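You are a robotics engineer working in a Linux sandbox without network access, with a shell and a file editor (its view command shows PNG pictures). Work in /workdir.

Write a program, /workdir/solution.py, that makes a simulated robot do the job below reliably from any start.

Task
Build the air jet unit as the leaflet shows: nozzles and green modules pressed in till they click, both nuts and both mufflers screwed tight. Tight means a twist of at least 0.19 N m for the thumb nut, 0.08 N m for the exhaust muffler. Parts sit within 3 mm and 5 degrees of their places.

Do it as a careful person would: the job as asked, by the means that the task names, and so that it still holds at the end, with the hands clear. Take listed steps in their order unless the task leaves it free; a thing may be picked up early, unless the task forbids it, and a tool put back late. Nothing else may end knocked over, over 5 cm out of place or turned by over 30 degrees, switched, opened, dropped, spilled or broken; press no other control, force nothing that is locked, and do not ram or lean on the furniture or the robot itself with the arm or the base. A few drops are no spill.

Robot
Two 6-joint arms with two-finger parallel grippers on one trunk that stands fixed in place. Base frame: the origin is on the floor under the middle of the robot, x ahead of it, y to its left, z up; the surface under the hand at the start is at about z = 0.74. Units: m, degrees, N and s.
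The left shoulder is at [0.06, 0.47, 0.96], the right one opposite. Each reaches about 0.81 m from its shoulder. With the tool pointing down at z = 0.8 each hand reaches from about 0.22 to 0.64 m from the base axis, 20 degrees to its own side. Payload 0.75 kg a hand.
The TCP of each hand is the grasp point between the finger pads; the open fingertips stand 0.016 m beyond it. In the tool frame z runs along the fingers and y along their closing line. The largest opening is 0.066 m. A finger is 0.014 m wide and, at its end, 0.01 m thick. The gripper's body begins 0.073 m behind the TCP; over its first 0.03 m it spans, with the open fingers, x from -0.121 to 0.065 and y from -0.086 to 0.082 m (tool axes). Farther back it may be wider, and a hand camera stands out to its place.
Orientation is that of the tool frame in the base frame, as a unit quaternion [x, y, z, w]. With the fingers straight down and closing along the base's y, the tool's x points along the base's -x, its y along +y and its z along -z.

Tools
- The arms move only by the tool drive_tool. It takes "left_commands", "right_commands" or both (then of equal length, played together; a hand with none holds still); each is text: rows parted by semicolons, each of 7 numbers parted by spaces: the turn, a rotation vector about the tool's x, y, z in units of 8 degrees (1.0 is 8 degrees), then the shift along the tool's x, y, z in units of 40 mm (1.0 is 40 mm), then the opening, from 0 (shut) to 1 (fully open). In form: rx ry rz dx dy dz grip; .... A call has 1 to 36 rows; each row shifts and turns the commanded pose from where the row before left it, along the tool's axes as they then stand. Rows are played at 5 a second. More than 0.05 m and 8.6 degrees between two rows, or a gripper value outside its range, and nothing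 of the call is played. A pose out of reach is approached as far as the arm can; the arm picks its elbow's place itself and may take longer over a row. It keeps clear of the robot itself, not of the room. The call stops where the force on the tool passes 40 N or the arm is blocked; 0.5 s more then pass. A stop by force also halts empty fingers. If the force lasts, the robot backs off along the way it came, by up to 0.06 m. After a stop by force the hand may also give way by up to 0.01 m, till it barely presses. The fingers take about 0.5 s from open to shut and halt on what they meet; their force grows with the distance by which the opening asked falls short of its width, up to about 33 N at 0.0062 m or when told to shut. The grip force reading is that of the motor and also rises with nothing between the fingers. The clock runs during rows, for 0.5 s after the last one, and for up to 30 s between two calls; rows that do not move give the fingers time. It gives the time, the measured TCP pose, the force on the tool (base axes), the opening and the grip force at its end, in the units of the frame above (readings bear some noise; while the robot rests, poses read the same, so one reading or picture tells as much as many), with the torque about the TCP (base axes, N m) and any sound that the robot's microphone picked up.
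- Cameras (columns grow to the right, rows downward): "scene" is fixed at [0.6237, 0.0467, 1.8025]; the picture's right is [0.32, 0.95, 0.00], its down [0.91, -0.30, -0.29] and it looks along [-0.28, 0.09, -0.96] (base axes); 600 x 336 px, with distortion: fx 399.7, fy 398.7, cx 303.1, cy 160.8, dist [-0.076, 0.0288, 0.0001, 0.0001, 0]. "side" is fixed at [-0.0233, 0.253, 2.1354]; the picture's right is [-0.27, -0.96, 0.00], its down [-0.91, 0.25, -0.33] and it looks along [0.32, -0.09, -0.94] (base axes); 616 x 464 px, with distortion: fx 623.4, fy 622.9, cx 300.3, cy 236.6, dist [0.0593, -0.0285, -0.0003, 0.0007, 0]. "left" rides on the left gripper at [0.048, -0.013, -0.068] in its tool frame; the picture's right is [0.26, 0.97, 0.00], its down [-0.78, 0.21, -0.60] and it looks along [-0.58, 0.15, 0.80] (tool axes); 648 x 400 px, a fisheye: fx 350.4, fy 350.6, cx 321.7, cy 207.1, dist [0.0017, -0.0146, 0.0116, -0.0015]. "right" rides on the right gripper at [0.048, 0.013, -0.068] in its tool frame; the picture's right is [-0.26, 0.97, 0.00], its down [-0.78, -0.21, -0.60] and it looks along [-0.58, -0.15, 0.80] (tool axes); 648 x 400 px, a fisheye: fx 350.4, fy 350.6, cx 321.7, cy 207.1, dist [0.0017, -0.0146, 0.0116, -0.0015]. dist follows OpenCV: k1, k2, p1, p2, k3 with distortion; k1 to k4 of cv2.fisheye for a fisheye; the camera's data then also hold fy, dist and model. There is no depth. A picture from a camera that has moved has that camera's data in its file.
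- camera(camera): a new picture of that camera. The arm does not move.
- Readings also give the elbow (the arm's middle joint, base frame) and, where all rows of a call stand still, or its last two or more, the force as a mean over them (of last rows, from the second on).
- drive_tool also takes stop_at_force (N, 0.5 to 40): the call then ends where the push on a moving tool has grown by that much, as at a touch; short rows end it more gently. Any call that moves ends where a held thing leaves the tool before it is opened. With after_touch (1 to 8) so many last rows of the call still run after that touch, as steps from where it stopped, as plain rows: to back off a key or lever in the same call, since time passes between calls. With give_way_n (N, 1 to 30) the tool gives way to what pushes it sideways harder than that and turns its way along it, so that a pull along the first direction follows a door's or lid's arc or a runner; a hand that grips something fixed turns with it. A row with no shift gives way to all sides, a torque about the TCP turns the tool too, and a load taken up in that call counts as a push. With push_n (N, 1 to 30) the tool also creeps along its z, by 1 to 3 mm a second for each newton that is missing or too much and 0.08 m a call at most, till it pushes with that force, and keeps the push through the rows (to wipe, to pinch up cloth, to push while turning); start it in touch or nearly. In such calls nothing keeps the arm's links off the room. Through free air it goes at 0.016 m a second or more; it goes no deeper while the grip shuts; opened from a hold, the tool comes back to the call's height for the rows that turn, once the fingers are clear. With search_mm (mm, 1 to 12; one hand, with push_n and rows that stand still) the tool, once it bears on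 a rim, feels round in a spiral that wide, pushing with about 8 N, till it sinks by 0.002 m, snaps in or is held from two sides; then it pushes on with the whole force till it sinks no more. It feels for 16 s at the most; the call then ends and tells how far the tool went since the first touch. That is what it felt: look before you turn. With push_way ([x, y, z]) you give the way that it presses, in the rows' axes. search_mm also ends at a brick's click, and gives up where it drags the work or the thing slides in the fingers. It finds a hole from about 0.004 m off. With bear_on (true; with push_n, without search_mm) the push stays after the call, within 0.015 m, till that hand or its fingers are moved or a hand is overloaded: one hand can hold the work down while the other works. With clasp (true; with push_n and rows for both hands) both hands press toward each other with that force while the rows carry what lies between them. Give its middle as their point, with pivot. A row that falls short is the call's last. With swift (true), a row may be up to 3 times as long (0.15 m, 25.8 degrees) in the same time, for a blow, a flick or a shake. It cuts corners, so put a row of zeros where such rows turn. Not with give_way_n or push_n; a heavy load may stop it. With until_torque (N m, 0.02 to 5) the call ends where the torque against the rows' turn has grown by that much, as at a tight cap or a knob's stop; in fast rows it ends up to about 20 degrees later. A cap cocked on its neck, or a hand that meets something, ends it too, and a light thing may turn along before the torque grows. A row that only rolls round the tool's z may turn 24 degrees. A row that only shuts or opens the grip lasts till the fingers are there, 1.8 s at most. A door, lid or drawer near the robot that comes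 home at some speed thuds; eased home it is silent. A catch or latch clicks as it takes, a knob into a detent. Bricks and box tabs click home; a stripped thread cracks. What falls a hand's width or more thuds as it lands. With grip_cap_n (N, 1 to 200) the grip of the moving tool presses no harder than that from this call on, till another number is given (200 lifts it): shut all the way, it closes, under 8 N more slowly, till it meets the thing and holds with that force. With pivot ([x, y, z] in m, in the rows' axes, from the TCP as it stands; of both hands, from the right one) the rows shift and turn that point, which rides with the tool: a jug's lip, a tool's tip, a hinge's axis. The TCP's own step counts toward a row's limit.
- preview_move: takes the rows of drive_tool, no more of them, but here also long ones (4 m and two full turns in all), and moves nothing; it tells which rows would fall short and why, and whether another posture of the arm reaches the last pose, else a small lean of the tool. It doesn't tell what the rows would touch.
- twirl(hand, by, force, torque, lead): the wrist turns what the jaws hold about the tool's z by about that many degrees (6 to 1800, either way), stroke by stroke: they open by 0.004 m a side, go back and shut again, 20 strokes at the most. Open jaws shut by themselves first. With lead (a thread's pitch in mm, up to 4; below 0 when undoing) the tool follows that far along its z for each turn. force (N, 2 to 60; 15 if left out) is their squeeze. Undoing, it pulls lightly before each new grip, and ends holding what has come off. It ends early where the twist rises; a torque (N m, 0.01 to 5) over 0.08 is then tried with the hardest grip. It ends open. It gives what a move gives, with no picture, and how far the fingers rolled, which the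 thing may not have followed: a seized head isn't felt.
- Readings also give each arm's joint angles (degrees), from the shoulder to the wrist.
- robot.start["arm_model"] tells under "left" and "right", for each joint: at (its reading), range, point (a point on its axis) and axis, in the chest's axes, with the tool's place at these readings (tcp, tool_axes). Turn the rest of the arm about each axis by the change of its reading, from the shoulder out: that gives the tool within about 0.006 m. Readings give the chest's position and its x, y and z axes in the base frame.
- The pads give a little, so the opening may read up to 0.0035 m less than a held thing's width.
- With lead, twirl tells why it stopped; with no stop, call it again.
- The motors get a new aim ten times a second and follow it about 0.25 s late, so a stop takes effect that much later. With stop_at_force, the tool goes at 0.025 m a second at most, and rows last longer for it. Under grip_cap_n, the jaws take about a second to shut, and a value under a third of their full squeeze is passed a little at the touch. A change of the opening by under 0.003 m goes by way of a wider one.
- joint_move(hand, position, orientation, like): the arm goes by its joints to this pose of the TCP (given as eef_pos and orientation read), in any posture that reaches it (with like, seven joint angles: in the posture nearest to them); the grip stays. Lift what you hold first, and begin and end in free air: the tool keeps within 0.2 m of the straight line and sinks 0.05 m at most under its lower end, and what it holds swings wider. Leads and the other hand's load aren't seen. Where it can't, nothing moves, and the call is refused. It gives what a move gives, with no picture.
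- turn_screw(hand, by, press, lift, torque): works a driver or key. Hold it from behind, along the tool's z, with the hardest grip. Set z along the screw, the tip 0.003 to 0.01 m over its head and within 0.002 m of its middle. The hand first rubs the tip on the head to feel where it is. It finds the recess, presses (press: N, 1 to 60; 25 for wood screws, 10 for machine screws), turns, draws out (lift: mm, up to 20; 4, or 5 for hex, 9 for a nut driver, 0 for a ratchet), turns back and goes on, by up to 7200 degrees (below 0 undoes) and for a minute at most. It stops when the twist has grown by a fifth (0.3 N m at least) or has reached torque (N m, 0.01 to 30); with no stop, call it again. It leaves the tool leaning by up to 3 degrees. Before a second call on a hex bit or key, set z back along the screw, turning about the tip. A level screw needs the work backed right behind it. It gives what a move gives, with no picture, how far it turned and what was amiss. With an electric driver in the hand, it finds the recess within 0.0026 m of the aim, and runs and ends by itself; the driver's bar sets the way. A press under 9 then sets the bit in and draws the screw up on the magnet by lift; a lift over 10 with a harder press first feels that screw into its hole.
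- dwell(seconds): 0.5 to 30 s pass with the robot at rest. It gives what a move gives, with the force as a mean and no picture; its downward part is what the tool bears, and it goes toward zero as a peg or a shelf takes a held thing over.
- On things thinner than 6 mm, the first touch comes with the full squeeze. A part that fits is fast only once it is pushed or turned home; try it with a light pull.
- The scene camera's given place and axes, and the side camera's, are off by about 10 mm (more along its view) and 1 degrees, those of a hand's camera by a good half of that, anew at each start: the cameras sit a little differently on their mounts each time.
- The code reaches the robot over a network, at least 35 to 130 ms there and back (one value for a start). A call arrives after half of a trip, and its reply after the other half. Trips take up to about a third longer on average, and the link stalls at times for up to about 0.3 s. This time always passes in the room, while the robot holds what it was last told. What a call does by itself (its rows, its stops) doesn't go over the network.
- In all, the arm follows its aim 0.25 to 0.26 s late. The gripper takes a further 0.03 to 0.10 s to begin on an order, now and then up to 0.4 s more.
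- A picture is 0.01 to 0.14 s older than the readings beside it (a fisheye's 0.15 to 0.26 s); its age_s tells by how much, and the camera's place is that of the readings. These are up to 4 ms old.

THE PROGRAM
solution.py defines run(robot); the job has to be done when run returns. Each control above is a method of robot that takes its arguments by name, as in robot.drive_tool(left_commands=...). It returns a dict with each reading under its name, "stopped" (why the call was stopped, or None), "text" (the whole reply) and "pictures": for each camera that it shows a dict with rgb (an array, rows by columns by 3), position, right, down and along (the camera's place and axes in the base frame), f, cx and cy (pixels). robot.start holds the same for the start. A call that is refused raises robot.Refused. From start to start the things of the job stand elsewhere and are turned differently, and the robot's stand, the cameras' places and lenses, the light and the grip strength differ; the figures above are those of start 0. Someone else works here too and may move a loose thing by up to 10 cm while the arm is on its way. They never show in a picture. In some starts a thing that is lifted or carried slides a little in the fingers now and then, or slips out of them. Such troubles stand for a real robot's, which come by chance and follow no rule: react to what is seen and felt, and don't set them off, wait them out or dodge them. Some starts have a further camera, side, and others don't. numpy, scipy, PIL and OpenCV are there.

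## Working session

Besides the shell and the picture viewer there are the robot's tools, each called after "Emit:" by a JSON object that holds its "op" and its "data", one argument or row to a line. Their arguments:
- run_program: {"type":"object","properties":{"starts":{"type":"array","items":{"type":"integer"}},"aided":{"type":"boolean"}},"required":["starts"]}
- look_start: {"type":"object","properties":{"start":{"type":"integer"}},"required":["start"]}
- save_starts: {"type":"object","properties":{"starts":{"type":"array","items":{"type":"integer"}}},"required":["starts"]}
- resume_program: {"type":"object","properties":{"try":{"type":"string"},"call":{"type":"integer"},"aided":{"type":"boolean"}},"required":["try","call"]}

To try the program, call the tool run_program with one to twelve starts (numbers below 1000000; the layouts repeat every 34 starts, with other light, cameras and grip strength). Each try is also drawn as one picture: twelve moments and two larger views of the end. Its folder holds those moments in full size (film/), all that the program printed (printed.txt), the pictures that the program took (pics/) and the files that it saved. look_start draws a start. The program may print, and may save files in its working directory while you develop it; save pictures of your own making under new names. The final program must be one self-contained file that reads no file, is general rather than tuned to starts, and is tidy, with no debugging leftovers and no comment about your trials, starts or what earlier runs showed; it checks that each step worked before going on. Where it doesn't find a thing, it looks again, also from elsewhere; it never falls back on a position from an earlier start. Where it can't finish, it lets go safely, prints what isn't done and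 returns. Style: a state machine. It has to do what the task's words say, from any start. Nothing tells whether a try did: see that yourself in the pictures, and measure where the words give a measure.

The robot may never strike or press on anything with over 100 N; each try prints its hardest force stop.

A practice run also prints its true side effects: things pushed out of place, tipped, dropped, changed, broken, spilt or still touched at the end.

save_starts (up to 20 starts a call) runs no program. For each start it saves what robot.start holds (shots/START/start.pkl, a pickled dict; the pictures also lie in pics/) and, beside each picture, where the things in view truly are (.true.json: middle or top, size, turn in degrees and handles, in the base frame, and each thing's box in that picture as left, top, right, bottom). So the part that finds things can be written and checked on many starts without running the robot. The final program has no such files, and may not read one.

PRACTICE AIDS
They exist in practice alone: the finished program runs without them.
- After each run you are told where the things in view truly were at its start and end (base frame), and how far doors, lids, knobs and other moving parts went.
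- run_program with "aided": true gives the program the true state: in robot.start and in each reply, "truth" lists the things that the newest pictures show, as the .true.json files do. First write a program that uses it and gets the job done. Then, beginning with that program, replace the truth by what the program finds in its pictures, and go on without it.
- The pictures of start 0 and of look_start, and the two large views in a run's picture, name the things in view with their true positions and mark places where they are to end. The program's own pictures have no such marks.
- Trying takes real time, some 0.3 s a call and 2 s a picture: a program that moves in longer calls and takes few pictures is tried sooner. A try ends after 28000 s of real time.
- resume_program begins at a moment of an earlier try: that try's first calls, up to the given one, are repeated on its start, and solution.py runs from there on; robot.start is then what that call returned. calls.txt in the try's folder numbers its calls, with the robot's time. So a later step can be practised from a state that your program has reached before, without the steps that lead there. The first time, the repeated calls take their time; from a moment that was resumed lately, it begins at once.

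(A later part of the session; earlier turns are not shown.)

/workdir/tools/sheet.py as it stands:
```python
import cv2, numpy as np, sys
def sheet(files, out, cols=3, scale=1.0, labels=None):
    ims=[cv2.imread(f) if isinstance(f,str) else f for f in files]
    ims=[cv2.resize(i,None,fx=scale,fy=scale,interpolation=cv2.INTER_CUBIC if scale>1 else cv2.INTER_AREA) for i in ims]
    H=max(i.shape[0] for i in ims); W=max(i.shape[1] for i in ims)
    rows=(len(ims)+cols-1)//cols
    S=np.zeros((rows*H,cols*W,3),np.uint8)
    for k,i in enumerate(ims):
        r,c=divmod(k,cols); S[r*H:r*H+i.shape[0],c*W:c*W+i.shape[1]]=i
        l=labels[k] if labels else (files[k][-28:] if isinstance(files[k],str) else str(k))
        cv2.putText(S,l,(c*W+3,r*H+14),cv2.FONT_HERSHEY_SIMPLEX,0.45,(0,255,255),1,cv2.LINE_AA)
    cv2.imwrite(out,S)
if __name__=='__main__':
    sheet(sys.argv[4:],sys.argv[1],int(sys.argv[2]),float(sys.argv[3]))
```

```bash
cd /workdir; cat tools/lg.sh; tools/lg.sh 029_start150 370 520 200 | grep -v "slid$" | head -150
```

```text
#!/bin/bash
# lg.sh run from to [width]: log between two call numbers, without joint lines
awk -v a=$2 -v b=$3 '/^ +J /{n=$2; next} /^STATE/{n=$4} n>=a && n<=b' /workdir/runs/$1/log.txt | sed 's/the commanded pose is now the measured one//; s/ tool went since the first touch//' | cut -c1-${4:-150}
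   pic 80 call 371 left
   obs manifold 0.82 369 [-0.37  0.74  0.04] [-0.09  0.14 -0.1 ]
   load bar 0.9 107 [-0.11  0.16 -2.05] [-0.07  0.83 -0.43] 
   aligned [-0.65  0.76  0.07  0.11 -0.39  0.02]
   settled 2 [0.47 0.29 0.18] [-0.01 -0.64 -0.06]
   pic 81 call 375 left
   obs manifold 0.82 368 [-0.19  0.16  0.18] [-0.13  0.1  -0.04]
   load bar 0.92 110 [-0.12  0.16 -2.03] [-0.08  0.82 -0.42] 
   aligned [ 0.38  0.24  0.28 -0.07 -0.65 -0.09]
STATE sink_bar call 375 t 750.2 fit bar
   lower 19.72 21.77 [0.6 0.3 5.7]
   pic 82 call 377 left
   obs manifold 0.77 358 [ 0.03  0.29 -0.27] [-0.14  0.08 -0.05]
   load bar 0.9 106 [-0.14  0.15 -2.08] [-0.06  0.9  -0.44] 
   sunk [-0.12 -0.21 21.89 -0.43  0.06  0.11]
   unsettled [-0.87  0.18 -0.26] [ 0.15  0.24 -0.36]
   lower 20.26 21.65 [0.1 0.4 4.8]
   lower 15.76 21.56 [-1.8  2.1 14.4]
   pic 83 call 387 left
   obs manifold 0.82 398 [-0.37  0.36 -0.09] [-0.06  0.2   0.04]
   load bar 0.87 104 [-0.21  0.11 -2.19] [ 0.01  0.79 -0.37] 
   sunk [-1.    0.45 21.89  0.53 -0.17  0.15]
   unsettled [-0.3   0.15  1.16] [0.46 0.24 0.34]
   rubbed 21.62 [ 2.6 -4.5 -0.9]
   lower 17.12 21.62 [-1.1  1.2 11.9]
   pic 84 call 397 left
   obs manifold 0.82 377 [-0.49  0.25 -0.11] [-0.02  0.16 -0.06]
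   load bar 0.85 102 [-0.08  0.16 -2.06] [-0.06  1.31 -0.47] 
   sunk [ 0.28  0.51 21.78  0.48  0.24 -0.22]
   settled 2 [ 0.24  0.41 -1.58] [ 0.54 -0.08  0.19]
   lower 21.58 22.27 [ 1.  -0.2  1.9]
   lower 17.08 21.48 [-0.5  1.2 11.9]
   pic 85 call 404 left
   obs manifold 0.8 385 [ 0.18  0.28 -0.24] [-0.03  0.17  0.  ]
   load bar 0.84 101 [-0.31  0.1  -2.33] [ 0.05  1.18 -0.3 ] 
   sunk [-0.11 -0.67 21.98  0.2  -0.51 -0.51]
   settled 2 [-0.32 -0.26 -0.75] [ 0.03 -0.    0.08]
   rubbed 21.94 [ 2.6 -2.7 -1.1]
   lower 17.44 21.86 [-1.1  1.1 12.9]
   pic 86 call 411 left
   obs manifold 0.8 368 [-0.32 -0.04  0.06] [-0.07  0.12  0.06]
   load bar 0.88 105 [-0.19  0.12 -2.24] [ 0.    1.27 -0.37] 
   sunk [-0.05  1.17 21.85  0.31 -0.17  0.14]
   unsettled [-0.04 -0.95  0.64] [-0.16 -0.02  0.07]
   lower 19.36 21.7 [0.2 1.3 8.7]
   pic 87 call 420 left
   obs manifold 0.8 367 [-0.58  0.28 -0.01] [-0.06  0.1   0.04]
   load bar 0.82 99 [-0.1   0.17 -2.08] [-0.08  1.35 -0.39] 
   sunk [-1.02  1.15 21.72  0.32  0.31 -0.1 ]
   settled 1 [-0.36  0.21 -0.65] [ 0.03 -0.39  0.17]
SETBACK call 423 sink_bar the bar did not go onto its studs
STATE recover call 423 t 814.8 fit bar
STATE carry call 424 t 816.8 fit bar
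   slid [-1.14  0.14  2.91 -0.43  1.32  0.04]
   drop 1.13 [440. 380. 740.] False
STATE set_down call 424 t 816.8 fit bar
   pic 88 call 427 left
   load bar 1.0 120 [-0.1   0.18 -2.04] [-0.13  1.33 -0.43] 
   settled 0 [1.35 0.39 1.01] [ 0.14 -0.42  0.08]
   lower -1.51 -0.6 [-3.1  1.6  4.5]
   lower -3.01 -0.6 [-4.9  1.2  7.4]
   pic 89 call 433 left
   obs bar 0.99 172 [-0.88  0.24 -1.16] [ 0.07  0.19 -0.05]
STATE choose call 433 t 835.9 fit bar
   pick 0.11 left tilt 0.0 across 18 [439.22 379.47 760.  ]
STATE approach call 433 t 835.9 fit bar
   pic 90 call 435 left
   obs bar 1.0 236 [ 0.1   0.11 -1.39] [0.1  0.17 0.08]
STATE grip call 435 t 841.0 fit bar
   settled 1 [-1.09 -0.15 -0.74] [-0.05 -0.16  0.19]
   shut 17.0 32.9 [-3.8 -0.2  1.5]
STATE lift call 438 t 845.2 fit bar
   pic 91 call 440 left
   load bar 1.0 132 [ 0.06  0.12 -0.25] [-0.23 -0.16  0.02] 
STATE carry call 440 t 847.4 fit bar
   drop 0.11 [351.83 150.18 785.3 ] True
STATE align call 440 t 847.4 fit bar
   pic 92 call 443 left
   obs manifold 0.77 349 [-0.96 -0.1  -0.29] [0.02 0.24 0.06]
   load bar 0.75 115 [ 0.04  0.11 -0.43] [-0.17 -0.13 -0.01] 
   settled 4 [ 0.28 -0.3  -0.64] [-0.44 -0.15  0.12]
   pic 93 call 450 left
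   obs manifold 0.84 385 [-0.27  0.28  0.2 ] [-0.05  0.22  0.05]
   load bar 0.87 105 [-0.05  0.1   0.34] [-0.23 -0.94 -0.61] 
   aligned [-0.16  0.26 -0.4   0.49 -0.1  -0.59]
   settled 1 [ 0.27 -0.24 -0.19] [ 0.35 -0.21 -0.02]
   pic 94 call 453 left
   obs manifold 0.85 376 [-0.17 -0.02 -0.09] [-0.04  0.16 -0.01]
   load bar 0.85 101 [-0.05  0.1   0.34] [-0.23 -1.02 -0.59] 
   aligned [ 0.23 -0.37 -0.43  0.34 -0.26 -0.06]
STATE sink_bar call 453 t 866.8 fit bar
   lower 20.43 22.5 [-0.2 -0.6  3.9]
   lower 15.93 22.52 [-2.7  1.9 14.6]
   pic 95 call 456 left
   obs manifold 0.85 376 [ 0.07 -0.08 -0.02] [-0.05  0.09  0.01]
   load bar 0.81 101 [-0.03  0.14  0.52] [-0.32 -1.72 -0.81] 
   sunk [-0.37  2.29 18.57  1.77 -0.94  0.2 ]
   settled 5 [-0.1   0.43  0.03] [ 0.06 -0.2  -0.08]
   lower 19.97 20.23 [0.  0.1 0.4]
   lower 15.47 18.77 [0.2 1.3 7.8]
   pic 96 call 466 left
   obs manifold 0.78 347 [-0.55  0.26 -0.14] [0.05 0.18 0.04]
   load bar 0.82 96 [-0.16  0.01 -0.01] [-0.08 -0.58 -0.11] 
   sunk [ 0.73 -1.44 21.45 -1.41  0.56  0.71]
   settled 3 [ 0.15  0.38 -0.16] [ 0.08  0.15 -0.07]
   rubbed 21.48 [ 3.  -3.5 -0.8]
   lower 16.98 21.4 [-2.5  2.2 11.2]
   pic 97 call 474 left
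   obs manifold 0.83 341 [-0.18  0.07  0.08] [ 0.03  0.16 -0.01]
   load bar 0.89 118 [-0.08  0.01  0.03] [-0.06  0.15 -0.07] 
   sunk [ 1.02  1.87 18.66  1.91 -0.97 -0.57]
   settled 2 [-0.26  0.34 -0.38] [0.07 0.16 0.05]
   lower 20.38 20.27 [-0.1  1.2  1.2]
   lower 15.88 18.39 [ 1.1 -0.5  8.1]
   pic 98 call 481 left
   obs manifold 0.84 329 [-0.65  0.27 -0.05] [0.05 0.16 0.06]
   load bar 0.8 106 [-0.15  0.   -0.03] [-0.06 -0.6  -0.1 ] 
   sunk [-0.12 -0.11 18.7   0.25 -0.9  -0.05]
SETBACK call 483 sink_bar the bar did not go onto its studs
STATE recover call 483 t 907.8 fit bar
STATE carry call 484 t 909.5 fit bar
   slid [ 0.86  1.37 -3.13  1.32 -6.96 -0.32]
   drop 0.2 [351.7  150.09 785.3 ] True
STATE align call 484 t 909.5 fit bar
   pic 99 call 486 left
   obs manifold 0.84 342 [-0.09 -0.08 -0.28] [-0.    0.12  0.09]
   load bar 0.81 106 [-0.09 -0.01 -0.17] [ 0.04 -0.73 -0.14] 
   settled 3 [-0.3   0.19 -0.67] [-0.09  0.3   0.12]
   pic 100 call 492 left
   obs manifold 0.82 336 [-0.34  0.19  0.21] [0.   0.16 0.  ]
   load bar 0.86 113 [-0.13 -0.01 -0.13] [-0.   -0.71 -0.15] 
   aligned [-1.67  0.61  2.13  1.57  1.07  0.59]
   unsettled [-0.59  0.66 -0.43] [ 0.57  0.48 -0.  ]
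   pic 101 call 499 left
   obs manifold 0.83 351 [-0.43  0.13 -0.07] [0.01 0.16 0.05]
   load bar 0.79 103 [-0.14 -0.   -0.12] [-0.02 -0.74 -0.15] 
   aligned [-0.27  0.22 -3.23 -1.09 -0.32 -0.53]
   settled 2 [-0.4   0.16  0.14] [ 0.04  0.44 -0.18]
   pic 102 call 503 left
   obs manifold 0.84 347 [-0.25  0.08 -0.01] [-0.01  0.13  0.01]
   load bar 0.86 113 [-0.16  0.   -0.09] [-0.04 -0.72 -0.16] 
   aligned [-1.54  0.53  2.84  1.63  1.24  0.31]
STATE sink_bar call 503 t 930.5 fit bar
   lower 17.16 18.82 [0.8 0.  1.7]
   lower 12.66 18.73 [-1.1  0.7 13.8]
   pic 103 call 506 left
   obs manifold 0.84 363 [ 0.14  0.05 -0.14] [-0.01  0.09 -0.  ]
   load bar 0.8 106 [-0.12 -0.   -0.08] [-0.   -0.4  -0.19] 
   sunk [-0.25 -0.06 21.39  0.12  0.46  0.24]
   settled 2 [ 0.32 -0.08  0.03] [ 0.01 -0.07  0.04]
```

```bash
cd /workdir; ls runs/029_start150 | grep -v "^o[0-9]" ; python3 tools/sheet.py /tmp/s.png 2 1.0 runs/029_start150/o082_p.jpg runs/029_start150/o087_p.jpg runs/029_start150/o095_p.jpg runs/029_start150/o096_p.jpg; cat src/_dev.py; tail -30 runs/029_start150/printed.txt | cut -c1-200
```

```text
bench.pkl
calls.txt
film
film.png
log.txt
pics
printed.txt
solution.py
import pickle, time, os
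import numpy as np, cv2
DATA = []
np.set_printoptions(suppress=True, linewidth=200)
LOG = {}
def log(*a):
    if 'f' not in LOG: LOG['f'] = open('log.txt', 'w')
    print(*[np.round(x, 2) if isinstance(x, (np.ndarray, float, np.floating)) else x for x in a], file=LOG['f'], flush=True)
def say(*a):
    log(*a); print(*[np.round(x, 2) if isinstance(x, (np.ndarray, float, np.floating)) else x for x in a], flush=True)
def extra(reply):
    return ' | '.join(l for l in reply['text'].split('\n') if l and not l.startswith(('left_', 'right_', 'chest', 't:', 'left joints', 'right joints', 'truth')))
COUNT = [0]
def overlay(picture, tag, scale=1.0):
    im = np.clip(picture.rgb[..., ::-1] * 255, 0, 255).astype(np.uint8)
    if scale != 1: im = cv2.resize(im, None, fx=scale, fy=scale, interpolation=cv2.INTER_CUBIC)
    im = np.ascontiguousarray(im)
    for pixels, good in picture.marks:
        for u, k in zip(pixels, good):
            cv2.circle(im, tuple(int(v) for v in ((u + .5) * scale - .5) * 16), 12, (0, 255, 0) if k else (255, 0, 255), -1, cv2.LINE_AA, 4)
    if tag: cv2.imwrite('o%03d_%s.jpg' % (getattr(picture, 'number', 0), tag), im, [1, 85])
    return im
class Spy:
    """Counts calls and keeps what is needed to look at the pictures offline."""
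    def __init__(s, robot): s.r, s.start, s.n, s.t, s.truth = robot, robot.start, 0, 0, None
    def __getattr__(s, name):
        f = getattr(s.r, name)
        def call(**k):
            r = f(**k); s.n += 1; s.t = r.get('t', s.t); s.truth = r.get('truth', s.truth)
            if 'heard' in r['text']: log('      [%d]' % s.n, [l for l in r['text'].split('\n') if 'heard' in l])
            return r
        return call
SHOTS = []
def shot(arm, picture):
    if SHOTS: overlay(SHOTS.pop(), 'p')
    COUNT[0] += 1; picture.number = COUNT[0]; SHOTS.append(picture)
    log('   pic', picture.number, 'call', arm.robot.n if hasattr(arm.robot, 'n') else 0, arm.name)
def dump(job):
    b = job.bench
    pickle.dump(dict(overview=b.overview.__dict__, error=b.overview_error, known=b.known, things=[(t.kind.name, t.at()) for t in b.things]), open('bench.pkl', 'wb'))
SETBACK call 423 sink_bar the bar did not go onto its studs
SETBACK call 483 sink_bar the bar did not go onto its studs
SETBACK call 545 sink_bar the bar did not go onto its studs
SETBACK call 594 sink_bar the bar did not go onto its studs
SETBACK call 662 sink_bar the bar did not go onto its studs
SETBACK call 730 sink_bar the bar did not go onto its studs
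SETBACK call 787 sink_bar the bar did not go onto its studs
SETBACK call 849 sink_bar the bar did not go onto its studs
SETBACK call 911 sink_bar the bar did not go onto its studs
SETBACK call 962 sink_bar the bar did not go onto its studs
SETBACK call 1025 sink_bar the bar did not go onto its studs
Stopped, since the bar did not go onto its studs. Not done: fit bar, fit nut, fit nut, run down nut, tighten nut, tighten nut, tighten nut, fit module, fit module, fit module, fit module, fit muffler,
END calls 1031 t 1621.5 pics 178 left 15
```

View /tmp/s.png

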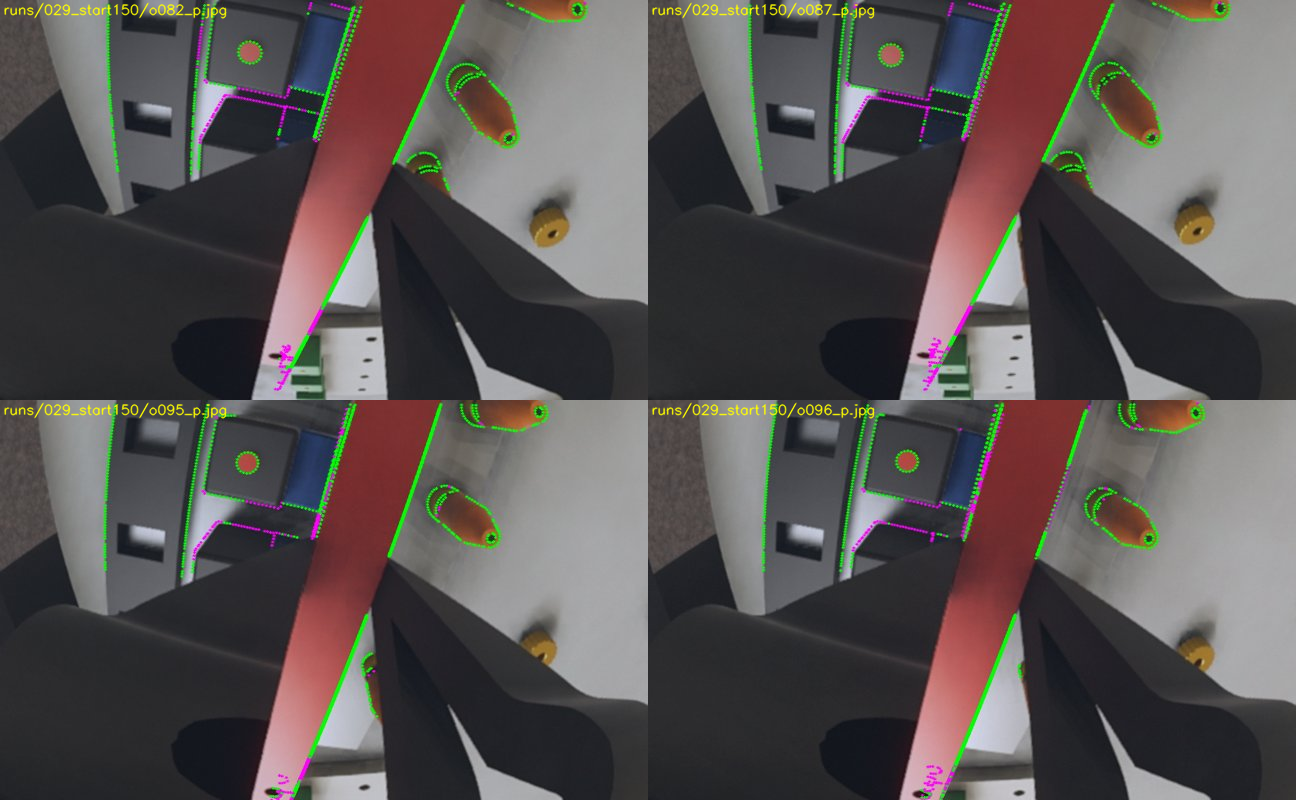

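```bash
cd /workdir; ls runs/029_start150/pics | head -5; cat tools/pic.py; python3 - <<'E'
import cv2
ims=[]
for n in (80,82,92,95):
    im=cv2.imread('runs/029_start150/o%03d_p.jpg'%n)
    ims.append(cv2.resize(im[280:400,220:380],None,fx=4,fy=4,interpolation=cv2.INTER_CUBIC))
import numpy as np
cv2.imwrite('/tmp/s.png',np.vstack([np.hstack(ims[:2]),np.hstack(ims[2:])]))
E
cat src/b_vision.py
```

```text
000_left.json
000_left.png
000_right.json
000_right.png
000_scene.json
import sys,json,glob; sys.path[:0]=['/workdir/src','/workdir/tools']
from k_bench import *
from PIL import Image
from sheet import sheet
def load(path):
    j=json.load(open(path+'.json')); j['rgb']=np.array(Image.open(path+'.png').convert('RGB')); return Picture(j)
def pics(run,cam=''):
    return sorted((p[:-4] for p in glob.glob(f'/workdir/runs/{run}/pics/*{cam}.png')),key=lambda p:int(p.split('/')[-1].split('_')[0]))
def flatview(p,known=np.zeros((0,3))):
    v=TopView(p,p.given,TABLE)
    t=bare_table(v,known)
    im=np.clip(v.rgb[...,::-1]*255*v.seen[...,None],0,255).astype(np.uint8).copy()
    c,_=cv2.findContours(t,cv2.RETR_LIST,cv2.CHAIN_APPROX_NONE); cv2.drawContours(im,c,-1,(0,255,255),1)
    return np.ascontiguousarray(im[::-1,::-1])
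import re
KINDS={k.name:k for k in (NOZZLE,VALVE,BAR,NUT,MODULE,MUFFLER,MANIFOLD,TRAY)}
def nums(l): return np.array(re.findall(r'-?\d+\.?\d*(?:e-?\d+)?',l),float)
def shot_of(run,number):
    """picture, approximate true camera pose, tool, width, manifold pose for the run's hand picture of that number"""
    L=open(f'/workdir/runs/{run}/log.txt').read().split('\n')
    mounts={l.split()[1]:nominal_mount(SIDES[l.split()[1]])@nudge(nums(l)[1:]*np.repeat([MM,DEG],3)) for l in L if l.startswith('mount')}
    o=nums([l for l in L if l.startswith('offsets')][-1]); off=dict(left=o[:6]*DEG,right=o[6:12]*DEG)
    yaw=nums([l for l in L if l.startswith('found manifold')][0])[2]*DEG
    k=next(i for i,l in enumerate(L) if l.startswith('   pic %d '%number)); hand=L[k].split()[-1]
    j=[l for l in L[:k] if re.match(r' +J \d+ '+hand[0],l)][-1]; v=nums(j)
    tool=forward(np.array([.06,.47*SIDES[hand],.96]),v[2:8]*DEG+off[hand])
    P=[p for p in pics(run) if p.endswith(('left','right')) and not p.split('/')[-1].startswith('000')]
    return load(P[number-1]),tool@mounts[hand],tool,v[-1]*MM,flat(o[12]*MM,o[13]*MM,TABLE,yaw),mounts[hand]
def unit_bodies(at,upto): return [Body(MANIFOLD.solids,at)]+[Body(k.solids,at@s) for k,s in UNIT_SEATS[:upto]]
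from a_geom import *


# --------------------------------------------------------------- pictures

PAINTS = {name: np.array(rgb) for name, rgb in dict(
    grey=(0.60, 0.60, 0.60), dark=(0.20, 0.20, 0.20), white=(0.68, 0.68, 0.68),
    brass=(0.55, 0.42, 0.15), orange=(0.58, 0.28, 0.14), red=(0.66, 0.24, 0.22),
    green=(0.20, 0.50, 0.28), blue=(0.20, 0.34, 0.60), finger=(0.18, 0.18, 0.18)).items()}


def contrast(inside, outside):
    """Colour weights under which the step from one paint to the other measures 1."""
    step = PAINTS[inside] - PAINTS.get(outside, PAINTS[inside])
    hue = step - step.mean()
    if norm(step) < 0.2:
        return np.zeros(3)
    weights = hue + step.mean() * (0.1 if norm(hue) > 0.1 else 1.0)
    return weights / (weights @ step)


CONTRAST = np.array([[contrast(a, b) for b in [*PAINTS, None]] for a in PAINTS])
BRIGHTNESS = np.array([rgb.mean() for rgb in PAINTS.values()])
PAINT_INDEX = {name: k for k, name in enumerate([*PAINTS, None])}


class Picture:
    """One picture, balanced so that the table is a neutral grey, with its lens."""

    def __init__(self, shot):
        rgb = shot["rgb"].astype(np.float32)
        self.size = np.array(rgb.shape[1::-1])
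        self.marks = []  # DEV
        self.focal = np.array([shot["f"], shot.get("fy", shot["f"])])
        self.centre = np.array([shot["cx"], shot["cy"]])
        self.fisheye = shot.get("model") == "fisheye"
        dist = np.r_[np.ravel(shot.get("dist", [])), np.zeros(5)]
        self.bend = dist[:4] if self.fisheye else np.r_[dist[:2], dist[4], 0]
        self.given = pose(shot["position"], np.c_[shot["right"], shot["down"], shot["along"]])
        self.given[:3, :3] = Rotation.from_matrix(self.given[:3, :3]).as_matrix()
        few = rgb[::4, ::4].reshape(-1, 3)
        if not self.fisheye:
            ahead = self.project(apply(inv(self.given), lattice((0.3, 0.58), (-0.2, 0.45), TABLE, 0.01)))
            few = rgb[tuple(ahead[self.inside(ahead)].astype(int).T[::-1])]
        level = few.mean(1)
        plain = (np.ptp(few, axis=1) < 0.3 * level) & (level > 0.55 * np.percentile(level, 90)) & (level < 240)
        grey = np.median(few[plain] if plain.sum() > 50 else few, axis=0)
        self.rgb = rgb * (0.6 / np.maximum(grey, 20)).astype(np.float32)

    def stretch(self, r):
        s = np.minimum(r * r, 2.0)
        return 1 + s * (self.bend[0] + s * (self.bend[1] + s * (self.bend[2] + s * self.bend[3])))

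    def project(self, points):
        """Pixels of points given in the camera's frame."""
        off = np.hypot(points[..., 0], points[..., 1]) + 1e-12
        r = np.arctan2(off, points[..., 2]) if self.fisheye else off / np.maximum(points[..., 2], 1e-3)
        return points[..., :2] * (r * self.stretch(r) / off)[..., None] * self.focal + self.centre

    def rays(self, pixels):
        """Unit rays, in the camera's frame, through pixels."""
        q = (np.asarray(pixels, float) - self.centre) / self.focal
        seen = np.linalg.norm(q, axis=-1) + 1e-12
        r = seen
        for _ in range(4):
            r = seen / self.stretch(r)
        angle = r if self.fisheye else np.arctan(r)
        return np.concatenate([q * (np.sin(angle) / seen)[..., None], np.cos(angle)[..., None]], -1)

    def inside(self, pixels, margin=3):
        return ((pixels >= margin) & (pixels <= self.size - 1 - margin)).all(-1)

    def sample(self, pixels):
        """Colours at an array of pixels with two leading dimensions."""
        return cv2.remap(self.rgb, pixels.astype(np.float32), None, cv2.INTER_LINEAR, borderMode=cv2.BORDER_REPLICATE)

    def slopes(self, blur):
        """Colour gradients at that blur, scaled so that a clean step of 1 measures about 1."""
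        soft = cv2.GaussianBlur(self.rgb, (0, 0), blur)
        gain = 2.5 * math.hypot(blur, 1.2) / 8
        return np.dstack([cv2.Sobel(soft, -1, 1, 0), cv2.Sobel(soft, -1, 0, 1)]) * gain


Body = namedtuple("Body", "solids at")
Fit = namedtuple("Fit", "step spread score count")


def first_hits(bodies, eye, rays):
    """For each ray the depth and the paint of what it meets first, the table by default."""
    depth = np.full(len(rays), np.inf)
    paint = np.full(len(rays), PAINT_INDEX["grey"])
    for solids, at in bodies:
        local_eye, local_rays = apply(inv(at), eye), rays @ at[:3, :3]
        for solid in solids:
            d = solid.hit(local_eye, local_rays)
            nearer = d < depth
            depth[nearer], paint[nearer] = d[nearer], PAINT_INDEX[solid.paint]
    return depth, paint


class Outline:
    """The colour edges that some bodies should show in a picture, once moved by a step about a pivot."""

    def __init__(self, picture, camera, bodies, others, pivot, step, gap=3.0):
        self.picture, self.pivot = picture, inv(camera) @ pivot
        move = pivot @ nudge(step) @ inv(pivot)
        bodies = [Body(solids, move @ at) for solids, at in bodies]
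        eye = camera[:3, 3]
        found = [(np.zeros((0, 3)),) * 3 + (np.zeros(0, int),)]
        for solids, at in bodies:
            local_eye = apply(inv(at), eye)
            for solid in solids:
                if solid.traced:
                    p, way, out = solid.outline(local_eye)
                    found.append((apply(at, p), way @ at[:3, :3].T, out @ at[:3, :3].T,
                                  np.full(len(p), PAINT_INDEX[solid.paint])))
        points, ways, outs, paints = (np.concatenate(part) for part in zip(*found))
        pixels, ahead, outside = (picture.project(apply(inv(camera), points + d * 1e-4)) for d in (0, ways, outs))
        normals = unit(ahead - pixels)[:, ::-1] * [1, -1]
        normals *= np.sign(((outside - pixels) * normals).sum(1))[:, None]
        keep = np.flatnonzero(picture.inside(pixels, 4))
        cell = (np.floor(pixels[keep] / gap) @ [1, 1000] * 10 + paints[keep]) * 2 + (normals[keep] @ [0.6, 0.8] > 0)
        keep = keep[np.unique(cell, return_index=True)[1]]
        points, pixels, normals, paints = points[keep], pixels[keep], normals[keep], paints[keep]
        probes = np.vstack([pixels - normals * 1.2, pixels + normals * 0.5, pixels + normals * 2.5])
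        depth, paint = first_hits([*bodies, *others], eye, picture.rays(probes) @ camera[:3, :3].T)
        depth, paint = depth.reshape(3, -1), paint.reshape(3, -1)
        far = np.linalg.norm(points - eye, axis=1)
        weights = CONTRAST[paints, paint[1]]
        keep = ((paint[0] == paints) & (paint[1] == paint[2]) & (depth.min(0) > far - 12 * MM)
                & (depth[1] > far - 1.5 * MM) & weights.any(1))
        self.points = apply(inv(move @ pivot), points[keep])
        self.normals, self.weights = normals[keep], weights[keep]
        self.brightness = (BRIGHTNESS[paints[keep]] + BRIGHTNESS[paint[1, keep]]) / 2

    def pixels(self, step):
        return self.picture.project(apply(self.pivot @ nudge(step), self.points))

    def linear(self, step):
        """The pixels after a step, and their derivatives by that step."""
        at = [self.pixels(step + d) for d in np.vstack([np.zeros(6), np.eye(6) * 1e-5])]
        return at[0], np.stack([(a - at[0]) * 1e5 for a in at[1:]], -1)

    def scan(self, step, spread):
        """The best step on a grid of those shifts along x and y and turns about z that the spread allows."""
        some = slice(None, None, max(1, len(self.points) // 160))
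        probe = (self.normals[some, :, None] * self.weights[some, None, :]).reshape(-1, 6).astype(np.float32)
        slope = np.abs(self.linear(step)[1][some])
        sigma = np.sqrt(np.diag(spread))
        reach, turn = 2.5 * sigma[:2].max(), 2.5 * sigma[5]
        per_metre = np.median(slope[:, :, :2].max((1, 2)))
        per_radian = np.percentile(slope[:, :, 5].max(1), 80)
        if max(reach * per_metre, turn * per_radian) < 6:
            return step
        blur = max(1.5, reach * per_metre / 16)
        slopes = self.picture.slopes(blur)
        shifts = np.linspace(-reach, reach, 2 * math.ceil(reach * per_metre / blur / 1.3) + 1)
        turns = np.linspace(-turn, turn, 2 * min(10, int(turn * per_radian / blur / 2 + 0.5)) + 1)
        grid = np.stack(np.meshgrid(shifts, shifts, [0.0]), -1).reshape(-1, 3)
        best = (-np.inf, step)
        for yaw in turns - turns.mean():
            turned = step + [0, 0, 0, 0, 0, yaw]
            pixels = self.picture.project(apply(self.pivot, apply(nudge(turned), self.points[some]) + grid[:, None]))
            u, v = np.moveaxis(np.clip(np.rint(pixels), 0, self.picture.size - 1).astype(int), -1, 0)
            strength = -np.einsum("hnk,nk->hn", slopes[v, u], probe) * self.picture.inside(pixels)
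            score = np.clip(strength, -0.2, 0.6).mean(1)
            score -= 0.004 * (((grid / sigma[:3]) ** 2).sum(1) + (yaw / sigma[5]) ** 2)
            k = score.argmax()
            if score[k] > best[0]:
                best = (score[k], turned + np.r_[grid[k], 0, 0, 0])
        return best[1]

    def edges(self, step, reach):
        """Along each normal: how far off the likeliest edge lies, how strong it is, and how a step moves it."""
        pixels, slope = self.linear(step)
        run = np.arange(-reach - 2.0, reach + 2.01, 0.5)
        line = pixels[:, None] + self.normals[:, None] * run[:, None]
        side = (self.normals[:, ::-1] * [1, -1])[:, None]
        colours = sum(self.picture.sample(line + side * k) for k in (-1, 0, 1)) / 3
        shadow = np.clip(colours.mean((1, 2)) / self.brightness, 0.35, 1.0)
        level = np.einsum("nsk,nk->ns", colours, self.weights / shadow[:, None])
        drop = (level[:, :-6] + level[:, 1:-5] - level[:, 5:-1] - level[:, 6:]) * 0.7
        run = run[3:-3]
        mid = drop[:, 1:-1]
        peaks = np.where((mid >= drop[:, :-2]) & (mid > drop[:, 2:]), mid, 0)
        k = (np.minimum(peaks, 1.0) * np.exp(-0.5 * (run[1:-1] / reach) ** 2)).argmax(1)
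        rows = np.arange(len(k))
        before, peak, after = drop[rows, k], drop[rows, k + 1], drop[rows, k + 2]
        fine = np.clip(0.5 * (after - before) / np.maximum(2 * peak - before - after, 1e-6), -1, 1)
        strength = peaks[rows, k] * self.picture.inside(pixels)
        return run[k + 1] + 0.5 * fine, strength, np.einsum("nk,nkj->nj", self.normals, slope)


def weakest_share(ways, found):
    """The share of the edges that were found, among those that face the worst way: a bar's sides alone don't place it."""
    some, every = (rows.T @ rows + 2 * np.eye(3) for rows in (ways[found], ways))
    return np.linalg.eigvals(np.linalg.solve(every, some)).real.min()


def match(picture, camera, bodies, others, pivot, spread, start=np.zeros(6), search=True):
    """The step about the pivot that lays the bodies best on the picture; spread is its covariance beforehand."""
    step, prior = np.array(start, float), np.linalg.inv(spread)
    traced_at = None
    for reach in (0, 8, 5, 3, 2.5) if search else (5, 3, 2.5):
        if traced_at is None or np.abs(outline.pixels(step) - outline.pixels(traced_at)).max() > 6:
            outline, traced_at = Outline(picture, camera, bodies, others, pivot, step), step
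        if len(outline.points) < 8:
            return Fit(step, spread, 0.0, 0)
        if not reach:
            step = outline.scan(step, spread)
            continue
        offset, strength, slope = outline.edges(step, reach)
        trust = np.clip((strength - 0.12) / 0.4, 0, 1)
        change = np.zeros(6)
        for scale in (1.0, 0.6, 0.4, 0.3, 0.3):
            weight = trust / (1 + ((offset - slope @ change) / (scale * reach)) ** 2) ** 2 / 2
            known = slope.T @ (slope * weight[:, None]) + prior
            change = np.linalg.solve(known, slope.T @ (weight * offset) - prior @ step)
        step = step + change
    good = (np.abs(offset - slope @ change) < 1.3) & (strength > 0.2)
    picture.marks.append((outline.pixels(step), good))  # DEV
    share = min(good.mean(), 2 * weakest_share(unit(slope[:, :3]), good))
    return Fit(step, np.linalg.inv(known), float(share), int(good.sum()))


def spread_of(shift, turn):
    """A step's covariance from its likely shifts (mm) and turns (degrees), one or three of each."""
    return np.diag(np.r_[np.broadcast_to(shift, 3) * MM, np.broadcast_to(turn, 3) * DEG] ** 2)
```

View /tmp/s.png

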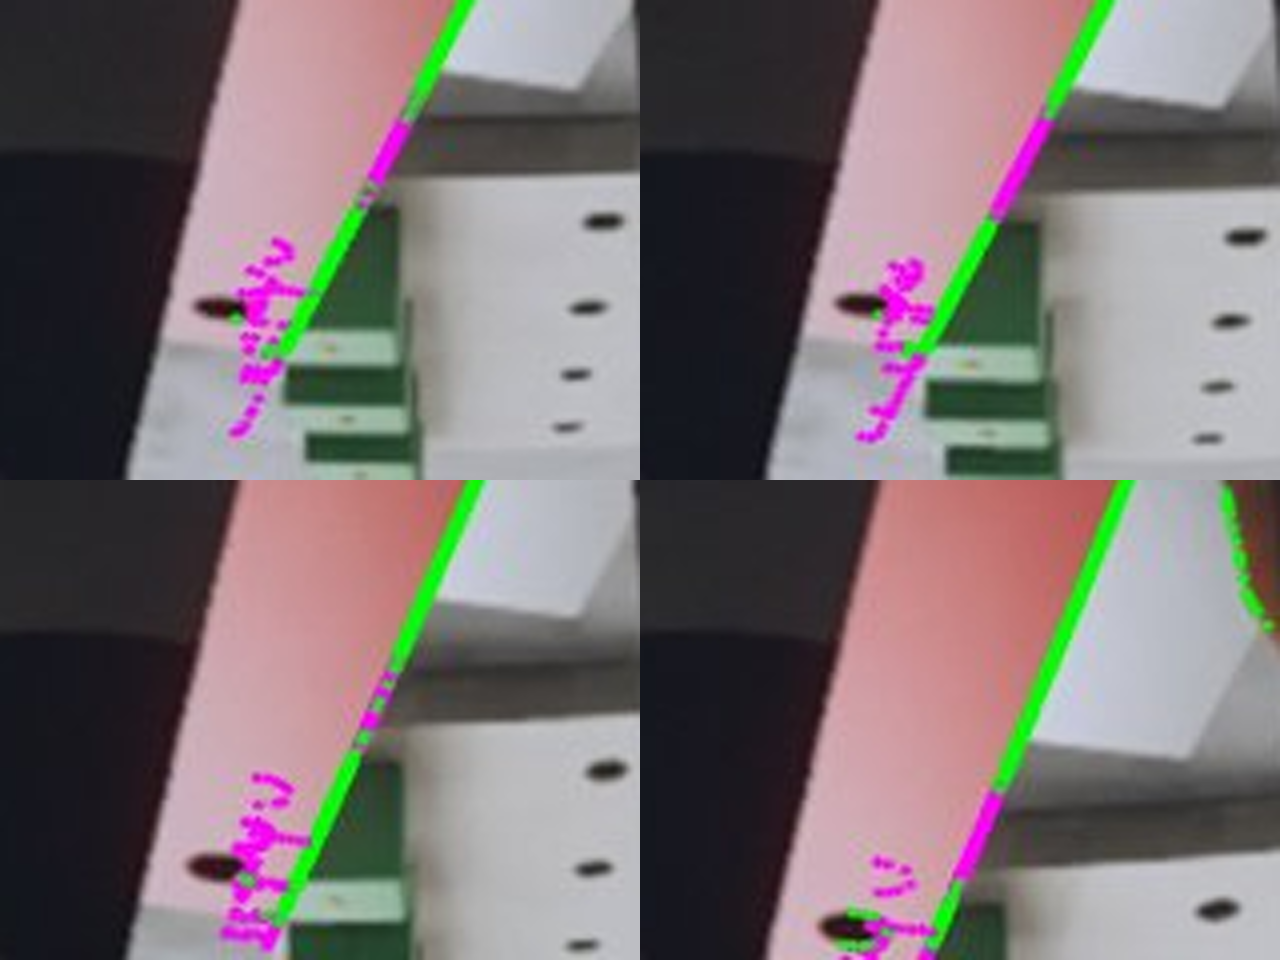

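```bash
cd /workdir; grep -n "^mount\|^offsets\|^found" runs/029_start150/log.txt | cut -c1-200; tools/lg.sh 029_start150 340 1040 200 | grep "sunk\|rubbed\|SETBACK\|   slid\|drop\|shut\|pick" | cut -c1-90 | head -120
```

```text
21:found manifold [327.43 158.64] -106.12
36:found tray [ 384.5  -123.47] -0.89
58:mount left 0.95 [-5.26 -1.44  5.17  0.6   0.45  0.51]
79:mount right 0.97 [-1.54  0.89  4.82  0.55  0.36  0.5 ]
92:offsets [-0.91 -0.09  0.15  0.54 -2.06  1.08] [-1.24  0.15 -0.22  1.21  1.75 -2.01] [332.31 156.52] [ 383.79 -125.  ] 0
105:offsets [-0.97 -0.13  0.17  0.54 -2.03  0.96] [-1.23  0.03 -0.    1.23  1.65 -2.07] [331.89 156.46] [ 383.3  -125.47] 0
123:found valve [366.87 444.97] -101.54
136:found valve [392.21 511.2 ] -53.57
149:found valve [505.   222.67] -93.44
163:found valve [459.91 439.64] 177.19
176:found bar [573.97 286.14] 85.49
190:found nut [555.03 -67.26] -1.65
203:found nut [483.32  68.47] 0.5
   drop 1.46 [322.43  91.94 762.  ] True
   sunk [-1.74 -1.44 -1.48 -0.82 -0.03 -0.45]
   pick 2.24 left tilt 6.0 across 18 [575.57 283.14 760.64]
   shut 17.0 32.9 [-5.5  1.6  3.2]
   drop 0.23 [352.44 148.03 785.3 ] True
   sunk [-0.12 -0.21 21.89 -0.43  0.06  0.11]
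   sunk [-1.    0.45 21.89  0.53 -0.17  0.15]
   rubbed 21.62 [ 2.6 -4.5 -0.9]
   sunk [ 0.28  0.51 21.78  0.48  0.24 -0.22]
   sunk [-0.11 -0.67 21.98  0.2  -0.51 -0.51]
   rubbed 21.94 [ 2.6 -2.7 -1.1]
   sunk [-0.05  1.17 21.85  0.31 -0.17  0.14]
   sunk [-1.02  1.15 21.72  0.32  0.31 -0.1 ]
SETBACK call 423 sink_bar the bar did not go onto its studs
   slid [-1.14  0.14  2.91 -0.43  1.32  0.04]
   drop 1.13 [440. 380. 740.] False
   pick 0.11 left tilt 0.0 across 18 [439.22 379.47 760.  ]
   shut 17.0 32.9 [-3.8 -0.2  1.5]
   drop 0.11 [351.83 150.18 785.3 ] True
   sunk [-0.37  2.29 18.57  1.77 -0.94  0.2 ]
   sunk [ 0.73 -1.44 21.45 -1.41  0.56  0.71]
   rubbed 21.48 [ 3.  -3.5 -0.8]
   sunk [ 1.02  1.87 18.66  1.91 -0.97 -0.57]
   sunk [-0.12 -0.11 18.7   0.25 -0.9  -0.05]
SETBACK call 483 sink_bar the bar did not go onto its studs
   slid [ 0.86  1.37 -3.13  1.32 -6.96 -0.32]
   drop 0.2 [351.7  150.09 785.3 ] True
   sunk [-0.25 -0.06 21.39  0.12  0.46  0.24]
   sunk [-0.57  1.77 18.62  1.44 -0.89 -0.36]
   rubbed 20.94 [ 3.1 -5.2 -2.8]
   sunk [ 0.97  0.98 21.48 -1.21  0.61  0.12]
   sunk [-0.62  1.33 18.66  1.05 -0.85 -0.56]
   rubbed 19.9 [ 2.9 -5.1 -1.6]
   sunk [-1.02 -1.52 21.5  -0.99  0.88  0.56]
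   sunk [-1.61 -1.27 21.48 -0.3   0.71 -0.35]
SETBACK call 545 sink_bar the bar did not go onto its studs
   slid [-0.11 -1.08  3.03 -1.39  1.31  0.61]
   drop 0.25 [351.78 150.07 785.3 ] True
   sunk [ 0.02 -1.4  22.06 -0.61  0.95 -0.15]
   sunk [ 1.05 -1.08 22.42  0.09 -0.08 -0.21]
   rubbed 22.16 [-1.9  3.4  2.9]
   sunk [ 0.92 -1.26 21.99 -0.59  0.85  0.18]
   sunk [ 0.36  1.46 18.92  1.48 -0.7  -0.7 ]
   rubbed 19.63 [-2.8  3.5 -0.6]
   sunk [ 0.6  -2.82 22.13 -1.61  0.85  0.66]
   sunk [ 0.11  1.03 18.66  1.35 -0.82 -0.68]
SETBACK call 594 sink_bar the bar did not go onto its studs
   slid [-0.93  1.3  -2.88  1.27  1.22 -0.71]
   drop 0.1 [351.43 149.13 785.3 ] True
   sunk [ 0.56  1.   18.53  1.4  -0.82 -0.45]
   sunk [-1.06 -0.13 18.49  0.24 -0.68 -0.17]
   rubbed 20.43 [ 3.5 -4.1 -2.8]
   sunk [-1.65 -0.83 21.31 -0.93  0.62  0.52]
   sunk [-0.28  1.01 18.42  1.85 -0.71 -0.39]
   rubbed 20.03 [ 3.8 -4.3 -3. ]
   sunk [-2.79  0.08 21.41 -1.08  0.44  0.61]
   sunk [ 4.94  0.3  21.62  0.03  0.29 -0.13]
SETBACK call 662 sink_bar the bar did not go onto its studs
   slid [ 4.11 -1.24  3.09 -1.62  0.97  0.59]
   drop 0.19 [351.74 149.91 785.3 ] True
   sunk [ 0.72 -0.66 22.26 -0.41  0.1  -0.49]
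   sunk [-0.99 -1.71 21.7   0.22  1.6   0.51]
   rubbed 21.57 [-3.5  4.4  1. ]
   sunk [ 0.72 -3.32 22.86 -1.06 -1.55 -1.39]
   sunk [-0.72  0.69 21.79  0.59  1.68  1.69]
   rubbed 21.69 [-2.7  3.7  2.6]
   sunk [ 0.28 -3.91 22.79 -0.94 -1.6  -1.1 ]
   sunk [-0.65  0.93 21.79  0.88  1.7   1.39]
SETBACK call 730 sink_bar the bar did not go onto its studs
   drop 0.19 [351.34 149.07 785.3 ] True
   sunk [-0.34  0.   22.3  -0.32  0.15 -0.36]
   sunk [-0.02  2.65 18.22  1.74 -0.11  0.12]
   rubbed 18.13 [-2.4  2.6 -0.1]
   sunk [ 0.69  0.26 18.39 -0.07 -0.05  0.55]
   sunk [ 0.77  0.23 18.35 -0.38  0.07  0.03]
   rubbed 18.39 [-2.7  2.6  0.9]
   sunk [ 0.81 -2.01 18.45 -0.32  0.12  0.07]
   sunk [ 1.24  1.94 18.42  0.1   0.19 -0.08]
SETBACK call 787 sink_bar the bar did not go onto its studs
   slid [-0.34  1.41 -2.83  1.44  0.45 -0.18]
   drop 0.06 [351.44 148.85 785.3 ] True
   sunk [ 0.93  0.75 18.17  0.66 -0.27 -0.32]
   sunk [ 0.47  0.47 18.23  0.11 -0.32  0.26]
   rubbed 18.9 [ 2.5 -4.2 -2.1]
   sunk [ 0.05 -1.76 18.19 -0.11 -0.22  0.26]
   sunk [-1.22 -0.   18.17  0.73 -0.32 -0.21]
   rubbed 19.29 [ 3.9 -3.1 -2.7]
   sunk [ 0.04  0.99 18.09  0.33 -0.21 -0.03]
   sunk [-0.64  0.92 18.07  0.24 -0.15 -0.13]
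SETBACK call 849 sink_bar the bar did not go onto its studs
   drop 0.06 [351.81 149.79 785.3 ] True
   sunk [-0.66 -1.   21.04 -0.56  1.4   0.34]
   sunk [-0.21  1.08 18.25  1.82 -0.47 -0.92]
   rubbed 19.31 [ 2.7 -4.1 -2.5]
   sunk [-1.15  0.71 21.21 -1.64  0.97  0.16]
   sunk [ 0.28  1.41 19.59  1.71 -2.23 -1.17]
   rubbed 20.84 [ 3.1 -4.  -1.6]
   sunk [ 0.24 -1.58 21.19 -1.1   0.97  1.24]
   sunk [ 0.53  2.05 19.27  1.98 -1.62 -1.03]
SETBACK call 911 sink_bar the bar did not go onto its studs
   drop 0.06 [351.9 150.  785.3] True
   sunk [-0.15  0.56 21.29 -0.36  0.82 -0.27]
   sunk [ 0.47  2.2  18.29  1.27 -0.58 -0.36]
   rubbed 18.88 [ 3.  -4.3 -3.2]
   sunk [-0.08 -0.79 21.21 -0.99  1.02  0.57]
   sunk [-0.18  2.17 18.29  1.66 -0.79 -0.78]
   rubbed 19.79 [ 3.2 -3.9 -2.7]
   sunk [ 0.82  0.37 21.73 -1.46 -0.34  0.01]
   sunk [ 1.68  2.24 19.66  1.56 -2.58 -0.73]
SETBACK call 962 sink_bar the bar did not go onto its studs
   drop 0.06 [351.89 150.04 785.3 ] True
   sunk [-0.44  0.56 21.1  -0.87  0.99  1.25]
   sunk [-3.95  2.86 18.88  1.19 -1.08 -1.03]
   rubbed 21.7 [ 2.9 -4.8 -3. ]
   sunk [ 2.12  3.36 18.44  1.11 -1.02  0.09]
   sunk [ 0.12 -1.22 21.33 -1.53  0.45  0.71]
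   rubbed 21.2 [ 2.4 -4.7 -1.1]
   sunk [ 4.25  5.45 18.72  2.82 -1.   -0.65]
   sunk [ 1.74  1.79 18.54  0.76 -1.04 -0.02]
SETBACK call 1025 sink_bar the bar did not go onto its studs
```

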